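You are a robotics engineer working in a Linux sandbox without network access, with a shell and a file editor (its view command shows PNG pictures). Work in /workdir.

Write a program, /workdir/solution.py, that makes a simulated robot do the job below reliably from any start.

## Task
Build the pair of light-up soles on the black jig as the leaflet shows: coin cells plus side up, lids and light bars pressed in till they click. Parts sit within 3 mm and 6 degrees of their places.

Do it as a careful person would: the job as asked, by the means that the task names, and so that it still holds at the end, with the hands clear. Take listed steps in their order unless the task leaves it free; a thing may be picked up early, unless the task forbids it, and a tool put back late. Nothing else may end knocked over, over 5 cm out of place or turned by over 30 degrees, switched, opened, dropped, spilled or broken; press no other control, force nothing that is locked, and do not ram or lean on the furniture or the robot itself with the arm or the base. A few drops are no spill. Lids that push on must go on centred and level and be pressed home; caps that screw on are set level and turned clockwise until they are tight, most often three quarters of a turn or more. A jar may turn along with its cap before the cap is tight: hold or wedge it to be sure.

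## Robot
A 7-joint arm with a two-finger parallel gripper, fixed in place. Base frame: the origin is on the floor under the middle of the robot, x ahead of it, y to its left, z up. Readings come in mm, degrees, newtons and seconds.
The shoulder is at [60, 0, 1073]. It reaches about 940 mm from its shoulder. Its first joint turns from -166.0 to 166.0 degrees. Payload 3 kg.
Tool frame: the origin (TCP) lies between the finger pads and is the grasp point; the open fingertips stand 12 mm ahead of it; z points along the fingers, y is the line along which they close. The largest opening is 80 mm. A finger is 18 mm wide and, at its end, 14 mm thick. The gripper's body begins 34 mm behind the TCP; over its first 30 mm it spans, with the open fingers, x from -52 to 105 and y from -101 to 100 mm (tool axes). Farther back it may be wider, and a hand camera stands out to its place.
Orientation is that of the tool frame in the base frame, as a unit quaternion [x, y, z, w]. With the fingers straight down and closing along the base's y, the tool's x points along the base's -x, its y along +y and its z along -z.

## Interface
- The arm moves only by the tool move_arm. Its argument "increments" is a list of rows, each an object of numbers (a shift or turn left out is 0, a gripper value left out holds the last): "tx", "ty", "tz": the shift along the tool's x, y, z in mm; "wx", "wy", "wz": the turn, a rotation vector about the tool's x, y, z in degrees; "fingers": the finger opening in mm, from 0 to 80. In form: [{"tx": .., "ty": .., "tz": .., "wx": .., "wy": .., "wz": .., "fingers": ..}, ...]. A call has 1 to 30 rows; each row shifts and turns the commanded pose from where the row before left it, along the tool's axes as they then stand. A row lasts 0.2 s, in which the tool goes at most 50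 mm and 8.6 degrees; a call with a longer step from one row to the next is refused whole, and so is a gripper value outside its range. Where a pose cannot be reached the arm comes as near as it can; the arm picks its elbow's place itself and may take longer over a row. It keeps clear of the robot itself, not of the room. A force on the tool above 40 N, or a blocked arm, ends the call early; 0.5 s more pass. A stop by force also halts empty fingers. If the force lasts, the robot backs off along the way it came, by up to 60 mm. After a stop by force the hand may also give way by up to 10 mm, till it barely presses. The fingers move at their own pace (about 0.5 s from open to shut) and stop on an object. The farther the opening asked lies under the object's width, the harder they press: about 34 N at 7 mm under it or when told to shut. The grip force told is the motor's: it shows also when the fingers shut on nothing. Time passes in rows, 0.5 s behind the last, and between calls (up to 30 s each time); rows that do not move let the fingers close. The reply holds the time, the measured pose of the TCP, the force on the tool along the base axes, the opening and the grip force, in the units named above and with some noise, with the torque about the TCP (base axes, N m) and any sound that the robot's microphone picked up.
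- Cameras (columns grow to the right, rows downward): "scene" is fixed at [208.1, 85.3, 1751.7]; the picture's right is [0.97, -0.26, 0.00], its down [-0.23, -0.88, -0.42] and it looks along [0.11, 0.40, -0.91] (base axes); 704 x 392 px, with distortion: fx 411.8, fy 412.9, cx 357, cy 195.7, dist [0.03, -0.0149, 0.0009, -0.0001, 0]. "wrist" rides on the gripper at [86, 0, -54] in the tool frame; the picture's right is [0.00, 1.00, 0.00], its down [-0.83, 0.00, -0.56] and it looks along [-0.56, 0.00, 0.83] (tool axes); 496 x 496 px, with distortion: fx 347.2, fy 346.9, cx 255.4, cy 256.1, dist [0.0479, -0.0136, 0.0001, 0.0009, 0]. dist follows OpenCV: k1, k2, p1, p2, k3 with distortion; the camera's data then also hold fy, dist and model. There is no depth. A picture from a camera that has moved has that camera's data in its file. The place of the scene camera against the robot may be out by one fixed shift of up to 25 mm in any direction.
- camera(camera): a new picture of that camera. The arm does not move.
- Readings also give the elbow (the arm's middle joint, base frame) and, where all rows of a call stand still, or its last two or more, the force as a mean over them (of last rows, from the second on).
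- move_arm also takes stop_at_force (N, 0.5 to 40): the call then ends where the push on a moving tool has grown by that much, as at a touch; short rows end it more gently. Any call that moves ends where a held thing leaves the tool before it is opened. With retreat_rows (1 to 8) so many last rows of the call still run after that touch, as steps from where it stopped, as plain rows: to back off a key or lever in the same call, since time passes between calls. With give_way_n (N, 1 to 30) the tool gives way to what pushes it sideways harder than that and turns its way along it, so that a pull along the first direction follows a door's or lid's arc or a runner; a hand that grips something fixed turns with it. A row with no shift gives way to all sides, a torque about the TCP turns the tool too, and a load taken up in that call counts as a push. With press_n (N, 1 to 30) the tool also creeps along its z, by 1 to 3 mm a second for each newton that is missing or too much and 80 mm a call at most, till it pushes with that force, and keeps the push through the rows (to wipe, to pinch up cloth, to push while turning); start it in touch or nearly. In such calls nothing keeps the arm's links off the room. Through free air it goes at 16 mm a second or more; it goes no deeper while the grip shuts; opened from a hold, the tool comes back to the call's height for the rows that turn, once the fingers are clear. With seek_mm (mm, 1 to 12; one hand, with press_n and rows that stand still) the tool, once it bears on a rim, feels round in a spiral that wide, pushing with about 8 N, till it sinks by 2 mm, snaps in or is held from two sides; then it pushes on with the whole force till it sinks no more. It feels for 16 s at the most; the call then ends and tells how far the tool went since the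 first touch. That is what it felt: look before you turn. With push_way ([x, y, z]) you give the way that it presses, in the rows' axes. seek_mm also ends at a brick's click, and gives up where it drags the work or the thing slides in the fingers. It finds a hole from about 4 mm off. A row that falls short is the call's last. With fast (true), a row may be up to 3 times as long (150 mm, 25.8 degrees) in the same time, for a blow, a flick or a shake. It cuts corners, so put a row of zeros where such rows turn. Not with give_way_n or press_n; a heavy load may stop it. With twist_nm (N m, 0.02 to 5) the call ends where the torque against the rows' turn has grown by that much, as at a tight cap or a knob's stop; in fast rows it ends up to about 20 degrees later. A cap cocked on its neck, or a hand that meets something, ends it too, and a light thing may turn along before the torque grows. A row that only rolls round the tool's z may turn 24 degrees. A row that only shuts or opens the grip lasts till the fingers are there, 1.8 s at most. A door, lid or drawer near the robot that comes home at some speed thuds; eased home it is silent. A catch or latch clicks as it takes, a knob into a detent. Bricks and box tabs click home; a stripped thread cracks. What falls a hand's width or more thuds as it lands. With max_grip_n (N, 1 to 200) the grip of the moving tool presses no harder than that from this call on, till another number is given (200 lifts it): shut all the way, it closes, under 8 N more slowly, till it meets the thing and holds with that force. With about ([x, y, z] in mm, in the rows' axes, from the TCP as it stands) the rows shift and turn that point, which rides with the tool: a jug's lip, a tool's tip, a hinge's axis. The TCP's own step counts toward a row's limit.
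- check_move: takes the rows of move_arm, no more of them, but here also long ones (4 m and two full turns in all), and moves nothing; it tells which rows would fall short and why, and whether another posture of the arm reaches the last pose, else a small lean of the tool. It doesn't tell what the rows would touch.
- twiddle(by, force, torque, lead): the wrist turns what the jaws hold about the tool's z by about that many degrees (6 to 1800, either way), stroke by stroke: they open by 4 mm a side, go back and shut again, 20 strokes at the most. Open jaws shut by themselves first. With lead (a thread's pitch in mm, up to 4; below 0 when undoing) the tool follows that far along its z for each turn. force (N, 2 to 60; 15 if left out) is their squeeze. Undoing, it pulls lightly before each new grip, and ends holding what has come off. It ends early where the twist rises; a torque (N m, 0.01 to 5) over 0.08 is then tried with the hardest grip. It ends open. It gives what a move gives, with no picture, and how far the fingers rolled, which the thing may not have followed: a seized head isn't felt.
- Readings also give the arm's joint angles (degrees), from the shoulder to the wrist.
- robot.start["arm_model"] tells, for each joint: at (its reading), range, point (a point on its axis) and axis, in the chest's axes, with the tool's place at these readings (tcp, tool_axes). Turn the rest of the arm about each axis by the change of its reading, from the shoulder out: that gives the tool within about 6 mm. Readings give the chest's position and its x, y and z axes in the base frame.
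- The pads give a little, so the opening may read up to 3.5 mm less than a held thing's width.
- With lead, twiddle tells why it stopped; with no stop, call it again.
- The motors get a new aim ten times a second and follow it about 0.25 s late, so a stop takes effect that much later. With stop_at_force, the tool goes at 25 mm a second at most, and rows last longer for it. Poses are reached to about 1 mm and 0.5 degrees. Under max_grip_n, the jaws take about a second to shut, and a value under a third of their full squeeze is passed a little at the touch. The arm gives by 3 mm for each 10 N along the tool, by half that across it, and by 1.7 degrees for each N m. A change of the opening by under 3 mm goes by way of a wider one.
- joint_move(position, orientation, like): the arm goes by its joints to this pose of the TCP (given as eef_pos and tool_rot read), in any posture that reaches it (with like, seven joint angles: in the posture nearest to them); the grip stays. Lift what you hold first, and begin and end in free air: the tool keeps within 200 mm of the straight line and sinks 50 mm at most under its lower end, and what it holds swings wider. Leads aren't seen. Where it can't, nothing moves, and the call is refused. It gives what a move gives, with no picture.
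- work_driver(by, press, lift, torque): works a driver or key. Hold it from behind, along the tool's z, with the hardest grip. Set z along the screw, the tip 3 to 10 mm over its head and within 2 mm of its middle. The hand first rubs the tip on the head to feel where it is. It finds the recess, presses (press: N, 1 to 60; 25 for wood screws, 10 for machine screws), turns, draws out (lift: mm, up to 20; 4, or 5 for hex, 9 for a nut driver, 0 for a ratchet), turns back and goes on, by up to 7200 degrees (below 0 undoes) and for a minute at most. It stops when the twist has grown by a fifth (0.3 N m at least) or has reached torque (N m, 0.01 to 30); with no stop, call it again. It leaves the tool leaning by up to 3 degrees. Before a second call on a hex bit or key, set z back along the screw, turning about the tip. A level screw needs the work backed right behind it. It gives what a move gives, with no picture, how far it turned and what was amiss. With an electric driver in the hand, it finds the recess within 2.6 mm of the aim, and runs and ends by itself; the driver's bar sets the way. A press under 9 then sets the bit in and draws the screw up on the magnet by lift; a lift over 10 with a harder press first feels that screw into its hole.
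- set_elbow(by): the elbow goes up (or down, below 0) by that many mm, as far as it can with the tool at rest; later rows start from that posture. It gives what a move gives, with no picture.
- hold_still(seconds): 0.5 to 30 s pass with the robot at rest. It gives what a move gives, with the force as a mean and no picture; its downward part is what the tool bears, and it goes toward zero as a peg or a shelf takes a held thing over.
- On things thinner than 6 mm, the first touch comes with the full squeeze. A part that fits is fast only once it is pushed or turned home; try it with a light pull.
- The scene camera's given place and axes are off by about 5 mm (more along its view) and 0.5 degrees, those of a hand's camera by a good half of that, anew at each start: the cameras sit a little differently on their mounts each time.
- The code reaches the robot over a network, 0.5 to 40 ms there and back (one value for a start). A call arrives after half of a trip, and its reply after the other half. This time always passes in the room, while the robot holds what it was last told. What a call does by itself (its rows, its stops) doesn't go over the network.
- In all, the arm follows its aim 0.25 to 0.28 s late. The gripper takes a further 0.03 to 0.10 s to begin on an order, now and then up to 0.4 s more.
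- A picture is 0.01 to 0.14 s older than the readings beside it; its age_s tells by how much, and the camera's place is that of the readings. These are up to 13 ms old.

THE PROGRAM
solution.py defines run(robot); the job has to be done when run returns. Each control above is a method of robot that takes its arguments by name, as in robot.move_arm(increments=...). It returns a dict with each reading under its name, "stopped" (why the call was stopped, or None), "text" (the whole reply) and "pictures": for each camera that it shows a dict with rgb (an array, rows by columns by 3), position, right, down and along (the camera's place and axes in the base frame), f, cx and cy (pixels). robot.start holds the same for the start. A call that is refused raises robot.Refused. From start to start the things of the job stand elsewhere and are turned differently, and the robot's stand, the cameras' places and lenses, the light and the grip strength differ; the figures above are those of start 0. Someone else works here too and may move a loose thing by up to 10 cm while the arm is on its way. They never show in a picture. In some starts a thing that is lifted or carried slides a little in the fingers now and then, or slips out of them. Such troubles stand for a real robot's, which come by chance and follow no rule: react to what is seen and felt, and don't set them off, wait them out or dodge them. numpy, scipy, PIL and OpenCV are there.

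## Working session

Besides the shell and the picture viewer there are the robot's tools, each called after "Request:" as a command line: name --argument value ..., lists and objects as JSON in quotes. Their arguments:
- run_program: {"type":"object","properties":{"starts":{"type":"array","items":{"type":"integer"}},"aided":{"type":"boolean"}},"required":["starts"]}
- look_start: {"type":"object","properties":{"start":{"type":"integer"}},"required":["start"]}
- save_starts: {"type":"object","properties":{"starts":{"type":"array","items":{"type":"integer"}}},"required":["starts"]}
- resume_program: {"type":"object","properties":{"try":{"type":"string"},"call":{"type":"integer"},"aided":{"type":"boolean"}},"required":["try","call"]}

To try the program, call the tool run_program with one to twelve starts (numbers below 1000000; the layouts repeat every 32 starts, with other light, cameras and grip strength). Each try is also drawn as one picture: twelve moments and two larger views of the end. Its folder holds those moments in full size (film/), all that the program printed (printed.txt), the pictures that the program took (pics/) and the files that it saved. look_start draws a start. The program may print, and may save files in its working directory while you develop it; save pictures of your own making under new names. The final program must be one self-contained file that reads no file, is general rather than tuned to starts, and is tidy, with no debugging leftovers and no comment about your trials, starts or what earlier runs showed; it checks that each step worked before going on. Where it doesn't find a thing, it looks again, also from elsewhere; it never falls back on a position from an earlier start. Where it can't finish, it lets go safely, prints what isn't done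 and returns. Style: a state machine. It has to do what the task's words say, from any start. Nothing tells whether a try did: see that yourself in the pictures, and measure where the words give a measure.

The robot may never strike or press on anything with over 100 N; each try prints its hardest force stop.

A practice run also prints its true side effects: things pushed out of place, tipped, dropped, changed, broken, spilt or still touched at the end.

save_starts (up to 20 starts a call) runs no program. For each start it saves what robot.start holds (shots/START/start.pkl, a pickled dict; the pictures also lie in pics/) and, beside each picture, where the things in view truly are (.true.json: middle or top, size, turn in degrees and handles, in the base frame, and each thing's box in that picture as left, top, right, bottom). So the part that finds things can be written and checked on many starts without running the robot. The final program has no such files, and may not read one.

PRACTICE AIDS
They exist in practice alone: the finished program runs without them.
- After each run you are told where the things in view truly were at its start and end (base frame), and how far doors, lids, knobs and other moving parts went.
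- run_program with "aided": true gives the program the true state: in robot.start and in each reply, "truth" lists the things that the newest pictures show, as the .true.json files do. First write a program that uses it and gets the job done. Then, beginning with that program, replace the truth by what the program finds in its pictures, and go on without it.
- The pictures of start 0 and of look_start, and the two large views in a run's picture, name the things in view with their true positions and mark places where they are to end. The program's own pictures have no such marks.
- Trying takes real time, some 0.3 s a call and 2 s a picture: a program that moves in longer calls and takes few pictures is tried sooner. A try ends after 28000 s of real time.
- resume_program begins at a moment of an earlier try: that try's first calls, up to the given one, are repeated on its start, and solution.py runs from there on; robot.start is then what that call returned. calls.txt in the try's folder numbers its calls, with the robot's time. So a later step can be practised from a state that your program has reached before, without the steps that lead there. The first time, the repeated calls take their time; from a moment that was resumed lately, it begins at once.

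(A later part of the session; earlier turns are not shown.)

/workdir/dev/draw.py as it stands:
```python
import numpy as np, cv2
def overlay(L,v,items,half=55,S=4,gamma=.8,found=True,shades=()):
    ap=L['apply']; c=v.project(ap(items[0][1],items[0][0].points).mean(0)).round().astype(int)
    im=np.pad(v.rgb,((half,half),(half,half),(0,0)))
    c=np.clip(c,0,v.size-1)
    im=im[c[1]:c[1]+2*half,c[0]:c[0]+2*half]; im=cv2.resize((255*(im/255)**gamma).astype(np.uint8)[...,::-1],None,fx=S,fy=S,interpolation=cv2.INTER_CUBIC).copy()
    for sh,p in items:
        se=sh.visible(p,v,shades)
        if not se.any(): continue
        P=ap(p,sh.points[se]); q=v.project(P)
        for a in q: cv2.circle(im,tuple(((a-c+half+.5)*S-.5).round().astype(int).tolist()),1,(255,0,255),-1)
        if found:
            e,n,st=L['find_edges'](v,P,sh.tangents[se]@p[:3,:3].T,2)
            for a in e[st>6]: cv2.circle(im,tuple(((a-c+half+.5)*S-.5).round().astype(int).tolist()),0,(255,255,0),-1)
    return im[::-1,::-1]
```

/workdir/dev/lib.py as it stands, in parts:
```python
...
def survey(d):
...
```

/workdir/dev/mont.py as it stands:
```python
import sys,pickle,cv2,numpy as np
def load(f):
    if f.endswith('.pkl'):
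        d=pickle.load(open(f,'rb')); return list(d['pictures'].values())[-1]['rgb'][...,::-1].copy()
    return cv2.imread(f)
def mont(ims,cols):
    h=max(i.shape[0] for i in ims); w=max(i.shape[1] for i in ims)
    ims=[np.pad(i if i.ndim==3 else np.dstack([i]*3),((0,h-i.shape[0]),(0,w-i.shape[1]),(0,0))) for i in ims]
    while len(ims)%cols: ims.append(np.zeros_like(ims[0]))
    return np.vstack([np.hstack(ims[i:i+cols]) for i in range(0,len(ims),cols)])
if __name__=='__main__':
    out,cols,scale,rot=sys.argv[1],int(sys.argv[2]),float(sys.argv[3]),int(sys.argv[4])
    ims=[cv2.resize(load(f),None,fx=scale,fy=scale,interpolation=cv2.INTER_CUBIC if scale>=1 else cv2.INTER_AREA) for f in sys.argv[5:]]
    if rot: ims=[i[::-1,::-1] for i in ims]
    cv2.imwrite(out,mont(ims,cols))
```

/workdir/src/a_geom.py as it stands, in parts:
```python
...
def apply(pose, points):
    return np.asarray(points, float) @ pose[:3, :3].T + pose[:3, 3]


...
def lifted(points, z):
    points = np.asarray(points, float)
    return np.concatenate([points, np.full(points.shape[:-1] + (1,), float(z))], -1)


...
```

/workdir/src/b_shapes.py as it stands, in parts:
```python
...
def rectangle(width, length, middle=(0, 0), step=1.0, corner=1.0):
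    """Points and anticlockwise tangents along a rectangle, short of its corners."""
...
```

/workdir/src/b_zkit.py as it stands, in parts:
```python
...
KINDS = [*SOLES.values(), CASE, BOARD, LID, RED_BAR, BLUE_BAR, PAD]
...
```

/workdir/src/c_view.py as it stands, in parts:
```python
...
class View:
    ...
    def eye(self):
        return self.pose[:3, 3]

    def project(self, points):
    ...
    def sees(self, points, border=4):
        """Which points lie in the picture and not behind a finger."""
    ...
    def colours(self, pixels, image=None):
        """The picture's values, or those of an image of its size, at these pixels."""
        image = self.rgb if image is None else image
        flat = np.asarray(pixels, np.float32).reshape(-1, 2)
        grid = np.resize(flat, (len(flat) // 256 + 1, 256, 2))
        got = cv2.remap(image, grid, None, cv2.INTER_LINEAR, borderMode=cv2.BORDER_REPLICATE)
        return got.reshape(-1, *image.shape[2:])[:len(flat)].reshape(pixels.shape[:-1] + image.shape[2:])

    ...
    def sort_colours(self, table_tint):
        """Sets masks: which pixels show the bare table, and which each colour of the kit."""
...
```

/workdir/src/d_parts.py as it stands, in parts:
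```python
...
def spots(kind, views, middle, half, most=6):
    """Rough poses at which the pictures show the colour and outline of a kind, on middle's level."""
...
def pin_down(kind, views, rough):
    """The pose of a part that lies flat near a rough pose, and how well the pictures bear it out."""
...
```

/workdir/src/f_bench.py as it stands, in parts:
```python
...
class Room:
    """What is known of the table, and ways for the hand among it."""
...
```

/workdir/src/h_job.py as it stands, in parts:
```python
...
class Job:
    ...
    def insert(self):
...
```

```bash
cd /workdir && cat src/e_arm.py src/f_bench.py src/g_grasp.py
```

```text
# ---------------------------------------------------------------- the arm

FINGERTIP = 12.0
TWIST_RANGE = (-100.0, 208.0)


def hand_pose(place, heading, pitch=0.0):
    """Fingers down, the camera looking toward heading; pitch swings the fingers that way."""
    return level(place, heading) @ frame(turn=(0, 180 - pitch, 0))


class Arm:
    """Moves and pictures. aim is the pose that the tool scatters about, as judged from the readings."""

    def __init__(self, robot):
        self.robot = robot
        self.reading = robot.start
        self.heard = ""
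        self.aim, self.samples = self.tool, 1
        model = robot.start["arm_model"]
        joints = np.array(model["point"], float)
        self.shoulder = np.array(robot.start["chest position"]) + joints[1]
        self.span = np.linalg.norm(joints[3] - joints[1]) + np.linalg.norm(joints[5] - joints[3])
        wrist = (joints[5] - model["tcp"]) @ self.tool[:3, :3]
        self.wrist_aside, self.wrist_back = np.hypot(*wrist[:2]), -wrist[2]
        self.pairs = [(self.tool, camera_pose(robot.start["pictures"]["wrist"]))]
        self.mount_error = np.eye(4)
        self.learn_mount()

    @property
    def tool(self):
        return frame(self.reading["eef_pos"], Rotation.from_quat(self.reading["tool_rot"]).as_rotvec(degrees=True))

    @property
    def opening(self):
        return self.reading["opening"]

    @property
    def force(self):
        return np.array(self.reading["contact_force"], float)

    def learn_mount(self):
        """Splits the camera's told poses into a place on the tool and a fixed shift of the readings."""
        rows = np.vstack([np.c_[tool[:3, :3], np.eye(3)] for tool, _ in self.pairs] + [0.4 * np.eye(6)[3:]])
        sides = np.hstack([told[:3, 3] - tool[:3, 3] for tool, told in self.pairs] + [np.zeros(3)])
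        place, self.reading_shift = np.linalg.lstsq(rows, sides, rcond=None)[0].reshape(2, 3)
        turns = Rotation.from_matrix([tool[:3, :3].T @ told[:3, :3] for tool, told in self.pairs])
        self.mount = frame(place, turns.mean().as_rotvec(degrees=True))

    def correct(self, view):
        told = shifted(view.told, -self.reading_shift)
        view.pose, view.tool = told @ self.mount_error, told @ inverse(self.mount)
        return view

    def look(self):
        view = View(self.robot.camera(camera="wrist")["pictures"]["wrist"], opening=self.opening)
        self.pairs.append((self.tool, view.told))
        return self.correct(view)

    def overview(self):
        return View(self.robot.camera(camera="scene")["pictures"]["scene"])

    def bearing(self, place):
        return np.degrees(np.arctan2(place[1] - self.shoulder[1], place[0] - self.shoulder[0]))

    def twist(self, pose):
        """The hand's heading against the arm's, in the turn that the wrist can take."""
        middle = np.mean(TWIST_RANGE)
        return wrap(yaw_of(pose) - self.bearing(pose[:3, 3]) - middle) + middle

    def wrist(self, pose):
        axis = pose[:3, 2]
        back = pose[:3, 3] - self.wrist_back * axis
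        inward = self.shoulder - back
        return back + self.wrist_aside * unit(inward - axis * (inward @ axis))

    def reaches(self, pose, spare=11.0):
        return (0.36 * self.span < np.linalg.norm(self.wrist(pose) - self.shoulder) < self.span - spare
                and TWIST_RANGE[0] < self.twist(pose) < TWIST_RANGE[1])

    def drawn_in(self, pose, by=0.0):
        """The pose moved toward the robot by so much where there is room, and as far as its reach demands."""
        out = (pose[:3, 3] - self.shoulder) * (1, 1, 0)
        beyond = np.linalg.norm(self.wrist(pose) - self.shoulder) - (self.span - 11.0)
        return shifted(pose, -unit(out) * max(0, min(by, np.linalg.norm(out) - 400), 1.1 * beyond))

    def view_pose(self, target, heading, slant, distance):
        """The tool's pose from which the camera faces a target, slant degrees off the vertical."""
        along = self.mount[:3, 2]
        pose = hand_pose((0, 0, 0), heading, slant + np.degrees(np.arctan2(along[0], along[2])))
        return shifted(pose, target - apply(pose, self.mount[:3, 3] + distance * along))

    def arc(self, start, end, step=45.0):
        """Poses from start to end that swing round the shoulder and keep the wrist in its range."""
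        ends = np.array([(self.bearing(p[:3, 3]), np.hypot(*(p[:2, 3] - self.shoulder[:2])), p[2, 3], self.twist(p))
                         for p in (start, end)])
        leans = [level((0, 0, 0), -yaw_of(p)) @ shifted(p, -p[:3, 3]) for p in (start, end)]
        lean = turn_of(inverse(leans[0]) @ leans[1])
        swing, out, up, twist = ends[1] - ends[0]
        length = np.linalg.norm([np.radians(swing) * ends[:, 1].max(), out, up])
        count = int(max(length / step, (abs(swing + twist) + np.linalg.norm(lean)) / 8.2)) + 1
        poses = []
        for share in np.linspace(0, 1, count + 1)[1:]:
            bearing, radius, z, twist = ends[0] + share * (ends[1] - ends[0])
            poses.append(self.drawn_in(level((*self.shoulder[:2], z), bearing) @ level((radius, 0, 0), twist)
                                       @ leans[0] @ frame(turn=share * lean)))
        return poses[:-1] + [end]

    @staticmethod
    def line(start, end, step=45.0):
        way, turn = end[:3, 3] - start[:3, 3], turn_of(inverse(start) @ end)
        count = int(max(np.linalg.norm(way) / step, np.linalg.norm(turn) / 8.2)) + 1
        return [shifted(start, share * way) @ frame(turn=share * turn) for share in np.linspace(0, 1, count + 1)[1:]]

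    def send(self, rows, **options):
        """Runs rows; returns why they were stopped, or None."""
        for first in range(0, len(rows), 30):
            self.reading = self.robot.move_arm(increments=rows[first:first + 30], **options)
            self.heard += str(self.reading.get("heard") or "")
            if self.reading["stopped"]:
                break
        return self.reading["stopped"]

    def follow(self, poses, fingers=None, rest=1, **options):
        """Takes the tool through these poses; returns why it was stopped, or None."""
        rows = []
        for before, after in zip([self.aim] + poses, poses):
            step = inverse(before) @ after
            rows.append(dict(zip(("tx", "ty", "tz", "wx", "wy", "wz"), map(float, [*step[:3, 3], *turn_of(step)]))))
        if fingers is not None:
            rows[0]["fingers"] = float(fingers)
        stopped = self.send(rows + [{"tz": 0.0}] * rest, **options)
        steady = "give_way_n" in options and "press_n" not in options and not stopped
        self.samples = min(self.samples + 1, 3) if steady else 1
        miss = inverse(poses[-1]) @ self.tool
        self.aim = poses[-1] @ frame(miss[:3, 3] / self.samples, turn_of(miss) / self.samples)
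        return stopped

    def move(self, pose, step=45.0, **options):
        return self.follow(self.line(self.aim, pose, step), **options)

    def ease(self, pose, step=6.0, give=12.0, **options):
        """A short, yielding move for work close to things."""
        return self.move(pose, step, rest=0, give_way_n=give, **options)

    def grip(self, opening, **options):
        self.send([{"fingers": float(opening)}, {"tz": 0.0}], **options)


# ---------------------------------------------------------------- room to move


class Part:
    """A part and where it is. base: the part that bears it, if any."""

    def __init__(self, kind, pose, base=None):
        self.kind, self.pose, self.base = kind, pose, base
        self.built_in = False

    @property
    def middle(self):
        return apply(self.pose, self.kind.middle)

    @property
    def box(self):
        return self.pose, self.kind.low, self.kind.high

    @property
    def stack(self):
        """The part and all that bear it."""
        return [self] + (self.base.stack if self.base else [])

    def distance(self, points, stretch=1.0):
        """From each point to the part; a gap above it counts stretch times."""
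        local = apply(inverse(self.pose), points)
        aside, beyond = self.kind.aside(local), np.maximum(local[..., 2] - self.kind.size[2], -local[..., 2])
        distance = np.hypot(np.maximum(aside, 0), np.maximum(beyond, 0)) + np.minimum(np.maximum(aside, beyond), 0)
        return np.maximum(distance, stretch * (points[..., 2] - apply(self.pose, self.kind.hull)[:, 2].max()))


def opened(mask, size):
    return cv2.morphologyEx(mask.astype(np.uint8), cv2.MORPH_OPEN, np.ones((size, size), np.uint8))


class Bench:
    """How high the other things on the table stand, carved from where pictures show its bare top."""

    HALF, SCALE = 720, 4.0
    LEVELS = (0, 8, 16, 26, 38, 52, 68, 90, 120, 160, 210, 280)
    SHEET_AREA, SHEET_SLOPE = 25000, 2.2

    def __init__(self, views, top, parts):
        self.top = top
        steps = np.arange(-self.HALF, self.HALF + 0.01, self.SCALE)
        self.cells = apply(top, lifted(np.stack(np.meshgrid(steps, steps), -1), 0))
        sights = [(view, self._clear_pixels(view, parts)) for view in views]
        solid = self._carve(np.ones(self.cells.shape[:2], bool), sights, 0)
        bare = cv2.connectedComponents(opened(~solid, 5))[1]
        table = (bare == bare[len(steps) // 2, len(steps) // 2]).astype(np.uint8)
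        cv2.fillConvexPoly(table, cv2.convexHull(cv2.findNonZero(table)), 1)
        self.inland = self._distances(table == 0)
        solid &= self.inland > 12

        # Large things behind the jig are leaflets, which lean back from their front edge.
        _, labels, stats, middles = cv2.connectedComponentsWithStats(solid.astype(np.uint8))
        is_sheet = ((stats[:, cv2.CC_STAT_AREA] * self.SCALE ** 2 > self.SHEET_AREA)
                    & (middles[:, 1] * self.SCALE - self.HALF > JIG_SIDE))
        sheets = solid & is_sheet[labels]
        solid &= ~sheets
        self.asides = []
        for z in self.LEVELS[:-1]:
            solid = self._carve(solid, sights, z)
            back = int(z / self.SHEET_SLOPE / self.SCALE)
            leaning = cv2.dilate(np.roll(sheets, back, 0).astype(np.uint8), np.ones((1, back // 4 * 2 + 1), np.uint8))
            self.asides.append(self._distances(solid | (sheets & (leaning > 0))))

    @staticmethod
    def _clear_pixels(view, parts):
        pixels = view.masks["table"].astype(np.uint8)
        for part in parts:
            corners = apply(part.pose, grid(*zip(part.kind.low - 3, part.kind.high + 3)))
            if view.sees(np.vstack([corners, part.middle])).any():
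                cv2.fillConvexPoly(pixels, cv2.convexHull(np.round(view.project(corners)).astype(np.int32)), 1)
        return opened(pixels, 5).astype(np.float32)

    def _carve(self, solid, sights, z):
        solid = solid.copy()
        for view, clear in sights:
            points = self.cells[solid] + z * UP
            solid[solid] = ~(view.sees(points) & (view.colours(view.project(points), clear) > 0.9))
        return opened(solid, 3) > 0

    def _distances(self, solid):
        return np.minimum(cv2.distanceTransform((~solid).astype(np.uint8), cv2.DIST_L2, 5), 200) * self.SCALE

    def _index(self, points):
        cell = np.round((apply(inverse(self.top), points)[..., :2] + self.HALF) / self.SCALE).astype(int)
        cell = np.clip(cell, 0, len(self.cells) - 1)
        return cell[..., 1], cell[..., 0]

    def distance(self, points):
        """From each point to the nearest of those things."""
        index, z = self._index(points), points[..., 2] - self.top[2, 3]
        return np.min([np.hypot(aside[index], np.maximum(z - top, 0))
                       for aside, top in zip(self.asides, self.LEVELS[1:])], 0)

    def edge_distance(self, points):
        return self.inland[self._index(points)]


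HAND_BODY = np.vstack([grid((-26, 0, 26), np.linspace(-101, 101, 15), (-35,)),
                       grid((-33, 33), np.linspace(-101, 101, 15), (-55, -100)),
                       grid((-52,), np.linspace(-45, 45, 7), (-45, -72, -100)),
                       grid((55, 75, 95), np.linspace(-30, 30, 5), (-47,)),
                       grid((70, 105), np.linspace(-30, 30, 5), (-58, -90)),
                       *[lifted(circle(110, step=20)[0], z) for z in (-135, -170, -210, -250, -290)]])
BODY_MARGIN, WRIST_RADIUS = 3.0, 65.0


def finger_points(opening):
    side = np.array([(x, opening / 2 + out, z) for x in (-9, 0, 9)
                     for out, z in ((0, 12), (7, 12), (14, 12), (15, 2), (19, -10), (24, -22), (27, -33))])
    return np.vstack([side, side * (1, -1, 1)])


class Room:
    """What is known of the table, and ways for the hand among it."""

    def __init__(self, arm, jig):
        self.arm = arm
        self.jig = Part(JIG, shifted(jig, -JIG_THICK * UP))
        self.pins = [Part(PIN, jig @ level((x, y, 0))) for x, y in PINS]
        self.table = self.jig.pose[2, 3]
        self.parts = []
        self.bench = None

    def chart(self, views):
        self.bench = Bench(views, self.jig.pose, [self.jig] + self.parts)

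    def ground(self, points):
        """The height at which something comes to rest over each of these points."""
        height = np.full(points.shape[:-1], self.table)
        for part in [self.jig] + self.parts:
            local = apply(inverse(part.pose), points)
            tops = np.where(part.kind.aside(local) < 0, part.kind.size[2], -np.inf)
            if part.kind is BOARD:
                tops = np.where(np.linalg.norm(local[..., :2], axis=-1) < 5, POST_TOP, tops)
            height = np.maximum(height, part.pose[2, 3] + tops)
        return height

    def distance(self, points, ignore=(), stretch=1.0):
        """From each point to the nearest thing on the table."""
        distance = self.bench.distance(points)
        for part in [self.jig] + self.pins + self.parts:
            near = np.linalg.norm(points - part.middle, axis=1) < part.kind.radius + 80
            if part not in ignore and near.any():
                distance[near] = np.minimum(distance[near], part.distance(points[near], stretch))
        return distance

    def clearance(self, poses, opening, ignore=(), load=np.zeros((0, 3)), working=False):
        """The least room round the hand in any of the poses.

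        Fingers and load may touch what is in ignore. A working hand needs little room below it.
        """
        body = np.vstack([apply(pose, HAND_BODY) for pose in poses])
        tips = np.vstack([apply(pose, np.vstack([finger_points(opening), load])) for pose in poses])
        wrists = np.array([self.arm.wrist(pose) for pose in poses])
        over_table = 8 * (body[:, 2].min() - self.table - 0.5) if working else min(body[:, 2].min(), tips[:, 2].min()) - self.table
        return min(over_table, self.distance(body).min() - BODY_MARGIN, self.bench.distance(wrists).min() - WRIST_RADIUS,
                   self.distance(tips, ignore, 20 if working else 1).min())

    def route(self, goal, opening, load=np.zeros((0, 3)), step=40.0):
        """Poses that lead to the goal: the most direct way with room to spare, else the roomiest."""
        arm, start = self.arm, self.arm.aim
        need = min(10, self.clearance([start, goal], opening, load=load) - 1)
        best = None
        for rise, draw in [(None, 0)] + [(r, d) for r in (0, 40, 100, 180, 280) for d in (0, 70, 160)]:
            if rise is None:
                legs = [(arm.arc, start, goal)]
            else:
                z = min(max(start[2, 3], goal[2, 3]) + rise, self.table + 420)
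                a, b = (arm.drawn_in(at_height(pose, z), draw) for pose in (start, goal))
                legs = [(arm.line, start, a), (arm.arc, a, b), (arm.line, b, goal)]
            room = self.clearance([pose for way, a, b in legs for pose in way(a, b, 15)], opening, load=load)
            if best is None or room > best[0]:
                best = (room, legs)
            if room >= need:
                break
        return [pose for way, a, b in best[1] for pose in way(a, b, step)]

    def vantage(self, target, turn, slant, distance):
        """A free pose that shows the target, near the one asked; turn counts from the arm's bearing."""
        changes = grid(np.arange(-120, 121, 20), np.arange(-24, 41, 8), (0, 40, 90, 160, 260))
        for more_turn, more_slant, farther in changes[np.argsort(abs(changes) @ (1, 1.5, 0.6), kind="stable")]:
            pose = self.arm.view_pose(target, self.arm.bearing(target) + turn + more_turn,
                                      slant + more_slant, distance + farther)
            if not (0 <= slant + more_slant <= 60 and self.arm.reaches(pose, 20)):
                continue
            if self.bench is None:
                if pose[2, 3] > self.table + SAFE_HEIGHT:
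                    return pose
            else:
                sight = np.linspace(target, apply(pose, self.arm.mount[:3, 3]), 20)[3:]
                if self.clearance([pose], 80) > 12 and self.bench.distance(sight).min() > 0:
                    return pose
        return None


SAFE_HEIGHT = 290.0


# ---------------------------------------------------------------- grasps

PAD_POINTS = grid(np.linspace(-9, 9, 37), (0,), np.linspace(-6, FINGERTIP, 73))
PAD_POINT_AREA = 0.125
RELEASE = 8.0
EASY_TWIST = 20.0


class Grasp:
    """tool: the tool's pose in the part's frame; width: that of the part between the fingers."""

    def __init__(self, tool, width):
        self.tool, self.width = tool, width
        self.opening = min(80.0, width + (18 if width > 50 else 10))


def corner_grip(kind, site, height, pitch):
    """A grip with the fingertips low, the patch where the pads touch centred on the site."""
    pose = hand_pose((0, 0, 0), 0, pitch)
    pads = apply(pose, PAD_POINTS)
    tip = kind.grip_z - 0.03 * abs(pitch)
    touching = pads[pads[:, 2] - pads[:, 2].min() + tip < height]
    return site @ shifted(pose, (-touching[:, 0].mean(), 0, tip - pads[:, 2].min() - height / 2))


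def touch_area(kind, tool):
    """How much of a finger's pad lies against the part."""
    pads = apply(tool, PAD_POINTS) - kind.middle
    inside = (abs(pads) < kind.size / 2 - 0.3).all(1)
    if not kind.period:
        inside &= np.linalg.norm(pads[:, :2], axis=1) < (kind.radius if abs(tool[2, 1]) > 0.5 else 4.5)
    return inside.sum() * PAD_POINT_AREA


def grasps(kind, pose):
    """The ways to take a part that lies like this, each with a cost."""
    up = pose[2, :3]
    if kind.period:
        axes = [((side, 0, 0), kind.grip_width, 0) for side in (-1, 1)]
        axes += [((0, side, 0), kind.size[1], 25) for side in (-1, 1) if kind.size[1] < 60]
    else:
        first = np.arctan2(up[0], -up[1])
        axes = [((np.cos(a), np.sin(a), 0), kind.grip_width, 0) for a in first + np.radians(np.arange(0, 360, 15))]
    axes += [((0, 0, side), kind.size[2], 25) for side in (-1, 1)]
    for axis, width, cost in axes:
        roll = np.degrees(np.arcsin(min(1, abs(up @ axis))))
        if roll > 32:
            continue
        site = frame(kind.middle + (0, kind.grip_y, 0))
        z = unit(up - (up @ axis) * np.array(axis))
        site[:3, :3] = np.c_[np.cross(axis, z), axis, z]
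        flat = abs(z[2]) > 0.96
        for pitch in (*range(-52, 33, 4), 34):
            price = cost + abs(pitch) + 1.5 * roll
            if flat and (z[2] > 0 or kind is CELL):
                yield price, Grasp(corner_grip(kind, site, kind.size[2], pitch), width)
            if up[2] < 0.999 or pitch == 0:
                for beyond in (4, 1.5, 0, -1.8, -4):
                    tool = site @ hand_pose((0, 0, 0), 0, pitch) @ frame((beyond - FINGERTIP) * UP)
                    area = touch_area(kind, tool)
                    if area > 12:
                        yield price + 20 + 300 / area, Grasp(tool, width)


def protrusion(held):
    """How far a held part's foot stands out beyond the fingertips."""
    return apply(inverse(held), grid((-9, 9), (0,), (FINGERTIP,)))[:, 2].min()


def seatings(room, kind, held, width, seat, base):
    """The poses in which a held part can be put on a seat, each with its cost, the cheapest first."""
    if held[2, 2] > -0.5 or protrusion(held) < -1.2:
        return []
    turns = range(0, 360, kind.period) if kind.period else np.array([90, 270]) - yaw_of(inverse(held))
    found = []
    for turn in turns:
        pose = seat @ level((0, 0, 0), turn)
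        tool = pose @ inverse(held)
        if room.arm.reaches(tool) and room.clearance([tool], width + RELEASE, base.stack, working=True) > 1:
            found.append((abs(room.arm.twist(tool) - EASY_TWIST) / 25, pose))
    return sorted(found, key=lambda pair: pair[0])


def laying(kind, held, width):
    """How a held part is best laid on the table.

    Returns the quarter turns that it will still be from upright, and the tool's pose over the spot.
    """
    closing = held[1, :3]
    if abs(closing[2]) < 0.5:
        sides = [side * unit(np.cross(closing, UP)) for side in (-1, 1)]
    else:
        sides = [side * np.eye(3)[axis] for side in (-1, 1) for axis in (0, 1)]
    for rank, up in [(0, UP)] + [(1, side) for side in sides if abs(side) @ kind.size < 41 or not kind.period] + [(2, -UP)]:
        vertical = held[:3, :3] @ up
        if vertical[2] > -0.3:
            continue
        for short in (0, 3, 6):
            turn = turn_between(vertical, -UP)
            angle = np.linalg.norm(turn_of(turn))
            tool = hand_pose((0, 0, 0), 0) @ frame(turn=turn_of(turn) * max(0, 1 - short / max(angle, 1)))
            middle = apply(tool @ held, kind.middle)
            tool = shifted(tool, (-middle[0], -middle[1], -kind.lowest(tool @ held)))
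            if apply(tool, HAND_BODY)[:, 2].min() > 1 and apply(tool, finger_points(width))[:, 2].min() > -1.2:
                return rank, tool
    return 3, None


def free_spot(room, kind, tool, width, near, shunned=()):
    """The tool's pose for laying a part down on the bare table near a point, given its pose over the spot."""
    spots = apply(room.jig.pose, lattice(500, 0, 20))
    spots = spots[room.bench.edge_distance(spots) > kind.radius + 25]
    reach = np.linalg.norm((spots - room.arm.shoulder)[:, :2], axis=1)
    space = room.distance(spots + UP) - kind.radius
    for place in shunned:
        space = np.minimum(space, np.linalg.norm((spots - place)[:, :2], axis=1) - 50)
    cost = np.linalg.norm(spots - near, axis=1) + 12 * np.maximum(0, 35 - space) + 3 * np.maximum(0, abs(reach - 560) - 130)
    for spot in spots[space > 8][np.argsort(cost[space > 8])][:120]:
        for twist in (0, 180, 30, -30, 150, 60, -60, 120, 90, -90):
            pose = level(spot, room.arm.bearing(spot) + twist) @ tool
            if room.arm.reaches(pose, 20) and room.clearance([pose, shifted(pose, 50 * UP)], width + RELEASE, working=True) > 4:
                return pose
    return None


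def choose_grasp(room, part, seat, base, shunned=()):
    """The best way to take a part for its seat: upright, with room, and unlike the shunned tool poses."""
    kind, arm = part.kind, room.arm
    options = []
    for cost, grasp in grasps(kind, part.pose):
        tool = part.pose @ grasp.tool
        if arm.reaches(tool, 6) and apply(tool, finger_points(grasp.opening))[:, 2].min() > room.table + 0.15:
            tried = sum(np.linalg.norm(turn_of(inverse(other) @ tool)) < 25 and gap(other, tool) < 12 for other in shunned)
            cost += abs(arm.twist(tool) - EASY_TWIST) / 25 + 40 * tried + 15 * (not arm.reaches(tool))
            options.append((cost, tool, grasp))
    best = (np.inf, None)
    for cost, tool, grasp in sorted(options, key=lambda option: option[0]):
        if cost >= best[0]:
            break
        space = room.clearance([shifted(tool, z * UP) for z in (0, 25, 55)], grasp.opening, [part], working=True)
        if space > 0.3:
            held = inverse(grasp.tool)
            ends = seatings(room, kind, held, grasp.width, seat, base)
            cost += 0.6 * max(0, 8 - space) ** 2 + (ends[0][0] if ends else 60 + 150 * laying(kind, held, grasp.width)[0])
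            if cost < best[0]:
                best = (cost, grasp)
    return best[1]
```

```bash
cd /workdir && cat src/h_job.py; cat dev/lib.py dev/rec.py dev/debug.py dev/t_grasp.py dev/show.py dev/trace.py build.sh
```

```text
# ---------------------------------------------------------------- the job

ROUGH_JIG_HEIGHT = 750.0
HOVER, CARRY_HEIGHT = 58.0, 50.0
MOST_TRIES = 8


class GiveUp(Exception):
    """The job cannot go on."""


class Setback(Exception):
    """The step in hand went wrong and has to be taken up anew."""


def level_axes(pose):
    return level((0, 0, 0), yaw_of(pose))[:3, :3]


class Job:
    """The state machine. A state is a method that returns the next one."""

    def __init__(self, robot):
        self.robot, self.arm = robot, Arm(robot)
        self.steps = leaflet()
        self.room = self.table_tint = None
        self.views = []
        self.part = self.grasp = self.held = None
        self.tries, self.shunned = 0, []

    def run(self):
        state = self.locate_jig
        try:
            while state:
                try:
                    state = state()
                except Setback as trouble:
                    print(f"{self.step.name}: {trouble}")
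                    state = self.recover
        except (GiveUp, self.robot.Refused) as reason:
            print(f"Stopped: {reason}. Not done: {', '.join(step.name for step in self.steps)}.")

    # ---- the step in hand

    @property
    def step(self):
        return self.steps[0]

    @property
    def base(self):
        return self.step.on.part if self.step.on else self.room.jig

    @property
    def seat(self):
        return self.base.pose @ self.step.offset

    @property
    def depth(self):
        """How far the part sinks from where it may first touch."""
        return self.base.kind.size[2] - self.step.offset[2, 3] if self.step.on else PIN_HEIGHT

    # ---- moving and looking

    def travel(self, goal, fingers=None):
        arm = self.arm
        if self.room is None or self.room.bench is None:
            poses = arm.arc(arm.aim, goal)
        elif self.held is None:
            poses = self.room.route(goal, max(arm.opening, fingers or 0))
        else:
            load = apply(self.held, lifted(self.part.kind.outline[::6], 0))
            poses = self.room.route(goal, arm.opening, load=load, step=25)
        stopped = arm.follow(poses, fingers)
        self.check_hold()
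        if stopped:
            raise Setback(stopped)

    def check_hold(self):
        if self.held is not None and abs(self.arm.opening + 1 - self.grasp.width) > 3.5:
            raise Setback("it slipped from the fingers")

    def look(self):
        view = self.arm.look()
        if self.table_tint is not None:
            view.sort_colours(self.table_tint)
        return view

    def look_at(self, target, *ways):
        """Pictures of a place, one for each (turn, slant, distance) that can be had."""
        views = []
        for way in ways:
            pose = self.room.vantage(target, *way)
            if pose is not None:
                self.travel(pose, fingers=80)
                views.append(self.look())
        return views

    def track(self, part, view, shades=()):
        """Brings a resting part's pose up to date; returns whether the picture shows it there."""
        shades = [*shades, *[under.box for under in part.stack[1:] if under.kind in SOLES.values()]]
        start = search(part.kind.shape, [part.pose], lattice((3, 0.75), (3, 0.75), (0, 1)), [view], shades)[0]
        pose, support = max((fit(part.kind.shape, guess, [view], (1.5, 1.5, 0.05, 0.05, 0.05, 3), (3, 2, 1.5), shades=shades)
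                             for guess in (part.pose, start)), key=lambda result: result[1])
        note("track", part.kind.name, support, (inverse(part.pose) @ pose)[:2, 3], yaw_of(inverse(part.pose) @ pose))
        if support > 0.55:
            part.pose = pose
        return support > 0.55

    # ---- states: getting to know the table

    def locate_jig(self):
        arm = self.arm
        home = at_height(arm.aim, max(arm.aim[2, 3], ROUGH_JIG_HEIGHT + 340))
        arm.move(home, fingers=80)
        for swing in (0, -55, -110, 40):
            self.travel(level(arm.shoulder, swing) @ level(-arm.shoulder) @ home)
            views = [View(picture) for picture in self.robot.start["pictures"].values()] if swing == 0 else [arm.overview(), arm.look()]
            jig, score = max((find_jig(view, ROUGH_JIG_HEIGHT) for view in views), key=lambda result: result[1])
            if score > 0.3:
                self.room = Room(arm, jig)
                self.views = self.look_at(jig[:3, 3], (0, 25, 420))
                jig, score = find_jig(self.views[0], ROUGH_JIG_HEIGHT) if self.views else (None, 0)
            if score > 0.3:
                self.room, view = Room(arm, jig), self.views[0]
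                ring = np.vstack([rectangle(JIG_SIDE + more, JIG_SIDE + more, step=4)[0] for more in (30, 50, 70)])
                ring = apply(self.room.jig.pose, lifted(ring, 0))
                self.table_tint = np.median(view.colours(view.project(ring[view.sees(ring)]), view.tint), 0)
                view.sort_colours(self.table_tint)
                return self.survey
        raise GiveUp("the jig is nowhere to be seen")

    def sweep(self, turn=0, slant=10):
        """Pictures of the table round the jig."""
        return [view for x, y in ((290, -130), (290, 130), (0, 130), (0, -150), (-290, -130), (-290, 130))
                for view in self.look_at(apply(self.room.jig.pose, (x, y, 0)), (turn, slant, 390))]

    def survey(self):
        self.views += self.sweep()
        self.room.chart(self.views)
        for x, y in ((-470, 110), (-470, -150), (470, -150), (470, 110)):
            place = apply(self.room.jig.pose, (x, y, 0))
            if self.room.bench.edge_distance(place) > 0:
                self.views += self.look_at(place, (0, 5, 390))
        return self.calibrate_camera

    def calibrate_camera(self):
        arm, jig = self.arm, shifted(self.room.jig.pose, JIG_THICK * UP)
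        for more in (0, 25):
            views = self.look_at(jig[:3, 3], *[(turn, slant, distance + more) for turn, slant, distance in (
                (0, 10, 250), (-85, 34, 220), (-40, 50, 190), (0, 40, 170), (45, 50, 190), (90, 34, 220), (125, 12, 250))])
            arm.learn_mount()
            found, arm.mount_error, misfit = calibrate(self.views[:1] + views, shifted(jig, arm.reading_shift))
            note("calibrated", misfit, found[:3, 3] - arm.reading_shift)
            if misfit < 0.25:
                self.views = [arm.correct(view) for view in self.views + views]
                self.room = Room(arm, shifted(found, -arm.reading_shift))
                return self.take_stock
        raise GiveUp("the hand camera's pictures of the jig do not agree")

    def take_stock(self):
        room = self.room
        views = [view for view in self.views if view.eye[2] > room.table + 240]
        for kind in KINDS:
            count = 1 if kind in SOLES.values() else 2
            room.parts += [Part(kind, pose) for pose in identify(kind, views, room.jig.pose, 520)[:count]]
        room.parts += [Part(CELL, shifted(part.pose, POST_TOP * UP)) for part in room.parts if part.kind is BOARD]
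        room.chart(self.views)
        note("stock", len(room.parts))
        return self.choose

    # ---- states: one step of the leaflet

    def choose(self):
        self.tries += 1
        if self.tries > MOST_TRIES:
            raise GiveUp(f"the {self.step.name} would not go in")
        loose = [part for part in self.room.parts if part.kind is self.step.kind and not part.built_in]
        for self.part in sorted(loose, key=lambda part: gap(part.pose, self.seat)):
            self.grasp = choose_grasp(self.room, self.part, self.seat, self.base, self.shunned)
            if self.grasp:
                note("==", self.step.name, self.part.pose[:3, 3], "pitch", 180 - tilt_of(self.grasp.tool), "twist", self.arm.twist(self.part.pose @ self.grasp.tool), "width", self.grasp.width)
                return self.approach
        if loose:
            raise GiveUp(f"the {self.step.kind.name} lies out of reach")
        self.part = None
        return self.seek

    def approach(self):
        part, planned = self.part, self.part.pose
        self.travel(shifted(part.pose @ self.grasp.tool, HOVER * UP), fingers=self.grasp.opening)
        if not self.track(part, self.look()):
            raise Setback("it is not where it was")
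        return self.pick if gap(planned, part.pose) < 4 else self.choose

    def pick(self):
        arm, part = self.arm, self.part
        tool = part.pose @ self.grasp.tool
        arm.ease(shifted(tool, 26 * UP), step=8)
        if arm.ease(shifted(tool, 5 * UP), step=4, stop_at_force=4.0):
            self.shunned.append(tool)
            raise Setback("the hand met something on its way down")
        arm.ease(tool, step=2.5, stop_at_force=4.0)
        note("at", (inverse(tool) @ arm.tool)[:3, 3])
        arm.grip(0)
        if abs(arm.opening + 1 - self.grasp.width) > 2.5:
            raise Setback("the fingers did not get it")
        view = self.look()
        held = inverse(view.tool) @ part.pose
        held[1, 3] = inverse(self.grasp.tool)[1, 3]
        pose, support = fit(part.kind.shape, view.tool @ held, [view], (1, 0.7, 0.15, 0.3, 0.3, 1.5), (4, 3, 2, 1.5), level_axes(view.tool))
        self.held = inverse(view.tool) @ pose if support > 0.5 else held
        note("gripped", arm.opening, support, self.held[:3, 3] - inverse(self.grasp.tool)[:3, 3])
        self.room.parts.remove(part)
        part.base = None
        arm.ease(shifted(arm.aim, (self.room.table + CARRY_HEIGHT - part.pose[2, 3]) * UP), step=10)
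        self.check_hold()
        return self.carry

    def target(self):
        """The held part's pose on its seat."""
        found = seatings(self.room, self.part.kind, self.held, self.grasp.width, self.seat, self.base)
        return found[0][1] if found else None

    def carry(self):
        target = self.target()
        if target is None:
            raise GiveUp("relay")
        self.turn = inverse(self.seat) @ target
        self.travel(at_height(target, self.room.table + CARRY_HEIGHT) @ inverse(self.held))
        view = self.look()
        self.check_in_hand(view)
        if self.step.on:
            self.track(self.base, view, [(view.tool @ self.held, self.part.kind.low - 1, self.part.kind.high + 1)])
        return self.insert

    def check_in_hand(self, view):
        shape, pose = self.part.kind.shape, view.tool @ self.held
        still = fit(shape, pose, [view], (0.1, 0.1, 0.1, 0.2, 0.2, 0.2), (2, 1.5), view.tool[:3, :3])
        free = fit(shape, pose, [view], (3, 0.5, 3, 1, 6, 1), (8, 5, 3, 2, 1.5), view.tool[:3, :3])
        change = inverse(view.tool) @ free[0] @ inverse(self.held)
        note("in hand", still[1], free[1], (inverse(view.tool) @ free[0])[:3, 3] - self.held[:3, 3], turn_of(change))
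        if free[1] > max(0.55, still[1] + 0.12):
            self.held = inverse(view.tool) @ free[0]

    def insert(self):
        arm, part = self.arm, self.part
        arm.ease(shifted(self.seat @ self.turn, (self.depth + 6) * UP) @ inverse(self.held))
        self.check_hold()
        self.check_in_hand(self.look())
        tool = self.seat @ self.turn @ inverse(self.held)
        arm.ease(shifted(tool, (self.depth + 2.5) * UP))
        note("over", (inverse(tool) @ arm.tool)[:3, 3])
        arm.ease(shifted(tool, -2 * UP), step=1, give=2.0, stop_at_force=5.0)
        self.check_hold()
        miss = inverse(self.seat) @ arm.tool @ self.held
        note("down", miss[:3, 3], "of", self.depth, arm.force)
        arm.grip(self.grasp.width + RELEASE)
        self.held = None
        part.pose, part.base = self.seat, self.base
        self.room.parts.append(part)
        arm.ease(shifted(arm.aim, 25 * UP), step=10)
        return self.press

    def press(self):
        arm, part = self.arm, self.part
        top = (0, part.kind.grip_y, part.kind.size[2] + FINGERTIP)
        tool = min((self.seat @ hand_pose(top, heading) for heading in (90, 270)), key=lambda pose: abs(arm.twist(pose) - 20))
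        self.travel(shifted(tool, 45 * UP), fingers=0)
        seen = self.track(part, self.look())
        if not seen or gap(part.pose, self.seat) > 2.5:
            raise Setback("it does not lie in its place")
        arm.heard = ""
        arm.ease(shifted(tool, 10 * UP), step=10)
        arm.ease(shifted(tool, -3 * UP), step=1.5, stop_at_force=3.0)
        for force in (12.0, 28.0):
            arm.follow([arm.aim] * 4, rest=0, press_n=force)
            proud = arm.tool[2, 3] - tool[2, 3]
            note("pressed", force, proud, arm.heard)
            if proud < 0.8:
                break
        arm.ease(shifted(tool, 25 * UP), step=10)
        if abs(proud) > 0.8:
            raise Setback("it does not go home")
        part.built_in, self.step.part = True, part
        self.steps.pop(0)
        self.tries, self.shunned = 0, []
        return self.choose if self.steps else self.finish

    def recover(self):
        arm = self.arm
        if self.held is not None:
            self.part.pose, self.held = arm.tool @ self.held, None
        arm.grip(min(80, arm.opening + RELEASE))
        arm.ease(at_height(arm.aim, max(arm.aim[2, 3], self.room.table + 70)), step=10)
        return self.seek

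    def seek(self):
        room, kind = self.room, self.step.kind
        sought = BOARD if kind is CELL else kind
        lost = self.part.stack[:2] if kind is CELL and self.part and self.part.base and self.part.base.kind is BOARD else [self.part]
        room.parts = [part for part in room.parts if part not in lost]
        for wide in (False, True):
            if wide:
                views, middle = self.sweep(), room.jig.pose
            elif self.part:
                middle = level((*self.part.pose[:2, 3], room.table))
                views = self.look_at(middle[:3, 3], (-30, 20, 300), (40, 20, 300))
            else:
                continue
            for pose in identify(sought, views, middle, 520 if wide else 220):
                if all(gap(pose, part.pose) > 8 for part in room.parts if part.kind is sought):
                    room.parts.append(Part(sought, pose))
                    if kind is CELL:
                        room.parts.append(Part(CELL, shifted(pose, POST_TOP * UP), room.parts[-1]))
                    return self.choose
        raise GiveUp(f"no {kind.name} is to be found")

    def finish(self):
        self.look_at(self.room.jig.middle, (0, 20, 300))
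        print("Both soles are built.")


def run(robot):
    Job(robot).run()
import glob,pickle,sys,json,os,time
sys.path.insert(0,'/workdir/dev')
from mont import mont
from draw import overlay as _ov
for _f in sorted(glob.glob('/workdir/src/*.py')): exec(compile(open(_f).read(),_f,'exec'))
np.set_printoptions(suppress=True,linewidth=200,precision=2)
_G=globals()
def overlay(*a,**k): return _ov(_G,*a,**k)
def truth(i):
    T={}
    for c in('scene','wrist'):
        for t in json.load(open(f'/workdir/shots/{i%32}/pics/000_{c}.true.json'))['things']: T[(t['name'],*t['centre'])]=t
    return list(T.values())
def rundir(r): return r if os.path.isdir(str(r)) else glob.glob(f'/workdir/runs/{int(r):03d}_*')[0]
def replies(r):
    out={}
    with open(rundir(r)+'/replies.pk','rb') as f:
        while True:
            try: n,k,kw,o=pickle.load(f)
            except Exception: break
            out[n]=(k,kw,o)
    return out
class FakeRobot:
    def __init__(s,st): s.start=st
def survey(d):
    R=replies(d); arm=Arm(FakeRobot(R[0][2]))
    jig,arm.mount,arm.mount_error,arm.reading_shift=pickle.load(open(d+'/cal.pk','rb'))
    vs=[]; op=80
    for n,(k,kw,o) in R.items():
        if 'opening' in o: op=o['opening']
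        if k=='camera' and 'wrist' in o['pictures']:
            v=arm.correct(View(o['pictures']['wrist'],opening=op)); v.n=n; vs.append(v)
    return arm,jig,vs
def note(*a): pass
import pickle as _pk
class Rec:
    """dev wrapper: logs calls and saves pictures"""
    def __init__(s, r):
        s.r = r; s.start = r.start; s.Refused = r.Refused; s.n = 0; s.log = open('log.txt', 'w'); s.all = open('replies.pk', 'wb')
        _pk.dump((0, 'start', {}, r.start), s.all)
    def __getattr__(s, k):
        def f(**kw):
            out = getattr(s.r, k)(**kw); s.n += 1
            _pk.dump((s.n, k, kw, out), s.all); s.all.flush()
            if k != 'camera':
                t = ' | '.join(l for l in out['text'].splitlines() if not l.startswith(('chest', 'elbow', 'joints allow')))
                print(s.n, k, len(kw.get('increments', [])), {a: b for a, b in kw.items() if a != 'increments'}, t, file=s.log, flush=True)
            else: print(s.n, 'camera', kw['camera'], file=s.log, flush=True)
            return out
        return f

_notes = None
def note(*a):
    def f(x):
        if isinstance(x, np.ndarray): return '[' + ' '.join('%.1f' % v for v in x.ravel()) + ']'
        return '%.2f' % x if isinstance(x, (float, np.floating)) else str(x)
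    if _notes: print(_notes[1].n, *map(f, a), file=_notes[0], flush=True)
def run(robot):
    global _notes
    robot = Rec(robot); _notes = (open('steps.txt', 'w'), robot); job = Job(robot)
    try: job.run()
    finally:
        a = job.arm
        if job.room: _pk.dump((shifted(job.room.jig.pose, 10 * UP), a.mount, a.mount_error, a.reading_shift), open('cal.pk', 'wb'))
import sys; sys.path.insert(0,'dev')
from lib import *
def stock(d):
    f=d+'/room.pk'
    arm,jig,vs=survey(d); n=int([l for l in open(d+'/steps.txt') if 'stock' in l][0].split()[0])
    v=vs[0]; ring=apply(jig,lifted(np.vstack([rectangle(s,s,step=4)[0] for s in (252,272,292)]),-10)); tt=np.median(v.colours(v.project(ring[v.sees(ring)]),v.tint),0)
    for v in vs:
        if v.n<=n: v.sort_colours(tt)
    job=Job(FakeRobot(arm.robot.start)); job.arm=arm; job.table_tint=tt; job.room=Room(arm,jig); job.views=[v for v in vs if v.n<=n]
    AK=KINDS+[CELL]
    if os.path.exists(f):
        job.room.parts=[Part(AK[k],p) for k,p in pickle.load(open(f,'rb'))]; job.room.chart(job.views)
    else:
        job.take_stock(); pickle.dump([(AK.index(p.kind),p.pose) for p in job.room.parts],open(f,'wb'))
    return job,{v.n:v for v in vs}
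if __name__=='__main__':
  for d in sys.argv[1:]:
    job,V=stock(d); room,arm=job.room,job.arm; out=[]; t0=time.time(); steps=leaflet()
    for st in steps:
        base=st.on.part if st.on else room.jig; seat=base.pose@st.offset
        p=min([p for p in room.parts if p.kind is st.kind and not p.built_in],key=lambda p:gap(p.pose,seat))
        g=choose_grasp(room,p,seat,base)
        if g is None: out.append(st.kind.name+' NONE')
        else:
            t=p.pose@g.tool; c=room.clearance([t],g.opening,[p],working=True); e=seatings(room,p.kind,inverse(g.tool),g.width,seat,base)
            pit=180-tilt_of(t)
            if pit>1 or c<7 or not e or g.width!=p.kind.grip_width: out.append(f"{st.kind.name.split()[-1]} p{pit:.0f} tw{arm.twist(t):.0f} c{c:.0f}{'' if e else ' relay'}{'' if g.width==p.kind.grip_width else ' long'}")
        p.pose=seat; p.base=base; p.built_in=True; st.part=p
    print(d[-2:],'%.0fs'%(time.time()-t0),' | '.join(out))
  spot=free_spot(room,PAD,hand_pose((0,0,20),0),40,room.jig.pose[:3,3])[:3,3]*(1,1,0)+room.table*UP
  for st in steps[3:14:2]:
    K=st.kind; room.parts.remove(st.part)
    for turn in ((0,90,0),(0,180,0),(0,35,0),(35,0,0)):
        P=level(spot,10)@frame(turn=turn)@frame(-K.middle); p=Part(K,shifted(P,(room.table-K.lowest(P))*UP)); out=[]; t0=time.time()
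        for k in range(4):
            g=choose_grasp(room,p,st.part.pose,st.on.part)
            if g is None: out.append('NONE'); break
            h=inverse(g.tool); t=p.pose@g.tool; out.append(f'p{180-tilt_of(t):.0f} w{g.width:.0f} a{touch_area(K,g.tool):.0f}')
            if seatings(room,K,h,g.width,st.part.pose,st.on.part) or (K in(CELL,CASE) and tilt_of(p.pose)<40): out.append('seat'); break
            r,tl=laying(K,h,g.width); s=free_spot(room,K,tl,g.width,spot) if tl is not None else None
            if s is None: out.append(f'rank{r} nospot'); break
            out.append(f'-> rank{r} p{180-tilt_of(s):.0f} tilt{tilt_of(s@h):.0f};'); P=s@h; up=P[2,:3]; a=np.eye(3)[abs(up).argmax()]*np.sign(up[abs(up).argmax()]) if K.period or r!=1 else unit(up*(1,1,0))
            P=P@about(K.middle,turn_between(a,up)); p.pose=shifted(P,(room.table-K.lowest(P))*UP)
        print(K.name,turn,'%.0fs'%(time.time()-t0),*out)
    room.parts.append(st.part)
import sys; sys.path.insert(0,'/workdir/dev')
from lib import *
# show.py out cols scale crop(r0,r1,c0,c1 or all) 014s0:n,n,n ...
out,cols,scale,crop=sys.argv[1],int(sys.argv[2]),float(sys.argv[3]),sys.argv[4]
ims=[]
for a in sys.argv[5:]:
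    r,ns=a.split(':'); R=replies(f'/workdir/runs/{r.replace("s","_start")}')
    for n in ns.split(','):
        im=list(R[int(n)][2]['pictures'].values())[-1]['rgb'][::-1,::-1,::-1]
        if crop!='all': r0,r1,c0,c1=map(int,crop.split(',')); im=im[r0:r1,c0:c1]
        im=cv2.resize(im,None,fx=scale,fy=scale,interpolation=cv2.INTER_CUBIC if scale>1 else cv2.INTER_AREA); cv2.putText(im,f'{r}:{n}',(3,14),0,.45,(0,0,255)); ims.append(im)
cv2.imwrite(f'/workdir/pics/{out}.png',mont(ims,cols))
import sys; sys.path.insert(0,'/workdir/dev')
from lib import *
# trace.py 014s44 from to : tool pose in the jig frame per call
d='/workdir/runs/'+sys.argv[1].replace('s','_start'); R=replies(d); jig=pickle.load(open(d+'/cal.pk','rb'))[0]
for n in range(int(sys.argv[2]),int(sys.argv[3])+1):
    if n not in R: break
    k,kw,o=R[n]
    if 'eef_pos' not in o: continue
    T=inverse(jig)@frame(o['eef_pos'],Rotation.from_quat(o['tool_rot']).as_rotvec(degrees=True))
    print(n,len(kw.get('increments',[])),''.join(f'{a[:4]}={b if np.isscalar(b) else ""} ' for a,b in kw.items() if a!='increments'),T[:3,3].round(1),'yaw %.1f p%.1f'%(yaw_of(T),180-tilt_of(T)),'F',(jig[:3,:3].T@o['contact_force']).round(0),o['opening'],o['finger_force'],(o['stopped'] or '')[8:45],o.get('heard',''))
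#!/bin/sh
# dev build: with the recorder and notes
cd /workdir && cat src/*.py dev/rec.py dev/debug.py > solution.py && python -m py_compile solution.py
```

```bash
cd /workdir && rm -f runs/014_start*/room.pk && cat > dev/t_stock.py <<'EOF'
import sys; sys.path.insert(0,'dev')
from lib import *
for d in sys.argv[1:]:
    arm,jig,vs=survey(d)
    n=int([l for l in open(d+'/steps.txt') if 'stock' in l][0].split()[0]) if os.path.exists(d+'/steps.txt') else 10**6
    vs=[v for v in vs if v.n<=n]
    v=vs[0]; ring=apply(jig,lifted(np.vstack([rectangle(s,s,step=4)[0] for s in (252,272,292)]),-10)); tt=np.median(v.colours(v.project(ring[v.sees(ring)]),v.tint),0)
    for v in vs: v.sort_colours(tt)
    room=Room(arm,jig); views=[v for v in vs if v.eye[2]>room.table+240]
    print(d,len(views))
    for kind in KINDS:
        t0=time.time(); out=[]
        for score,rough in spots(kind,views,room.jig.pose,520,4):
            pose,sup=pin_down(kind,views,rough); out.append(f'{score:.2f}/{sup:.2f}')
        print('  ',kind.name,*out,'%.1fs'%(time.time()-t0))
EOF
python dev/t_stock.py runs/014_start0 runs/014_start34
```

```text
runs/014_start0 11
   left sole 0.83/0.97 0.76/0.75 0.59/0.21 0.58/0.00 0.9s
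   right sole 0.83/0.76 0.77/0.99 0.60/0.00 0.57/0.17 0.8s
   battery case 0.75/0.90 0.73/0.90 0.58/0.00 0.55/0.44 2.5s
   parts board 0.83/1.00 0.83/0.84 0.38/0.40 0.37/0.33 2.5s
   battery lid 0.99/0.85 0.95/1.00 0.64/0.36 0.49/0.39 2.4s
   red light bar 0.89/0.97 0.65/0.80 2.4s
   blue light bar 0.79/0.92 0.59/0.56 0.52/0.29 0.51/0.25 2.5s
   forefoot pad 0.97/0.92 0.94/0.98 0.61/0.51 0.56/0.44 2.1s
runs/014_start34 11
   left sole 0.80/0.96 0.73/0.74 0.58/0.00 0.58/0.15 1.0s
   right sole 0.79/0.76 0.74/0.96 0.58/0.14 0.57/0.00 1.0s
   battery case 0.73/0.88 0.71/0.88 0.55/0.20 0.49/0.00 2.5s
   parts board 0.86/1.00 0.83/0.94 0.43/0.37 0.38/0.39 2.5s
   battery lid 0.96/0.76 0.96/1.00 0.63/0.32 0.63/0.69 2.4s
   red light bar 0.92/0.87 0.91/0.89 0.44/0.75 0.41/0.47 2.5s
   blue light bar 0.70/0.78 0.55/0.78 0.53/0.30 0.50/0.28 2.5s
   forefoot pad 0.98/0.92 0.97/0.95 0.63/0.72 0.57/0.47 2.1s
```

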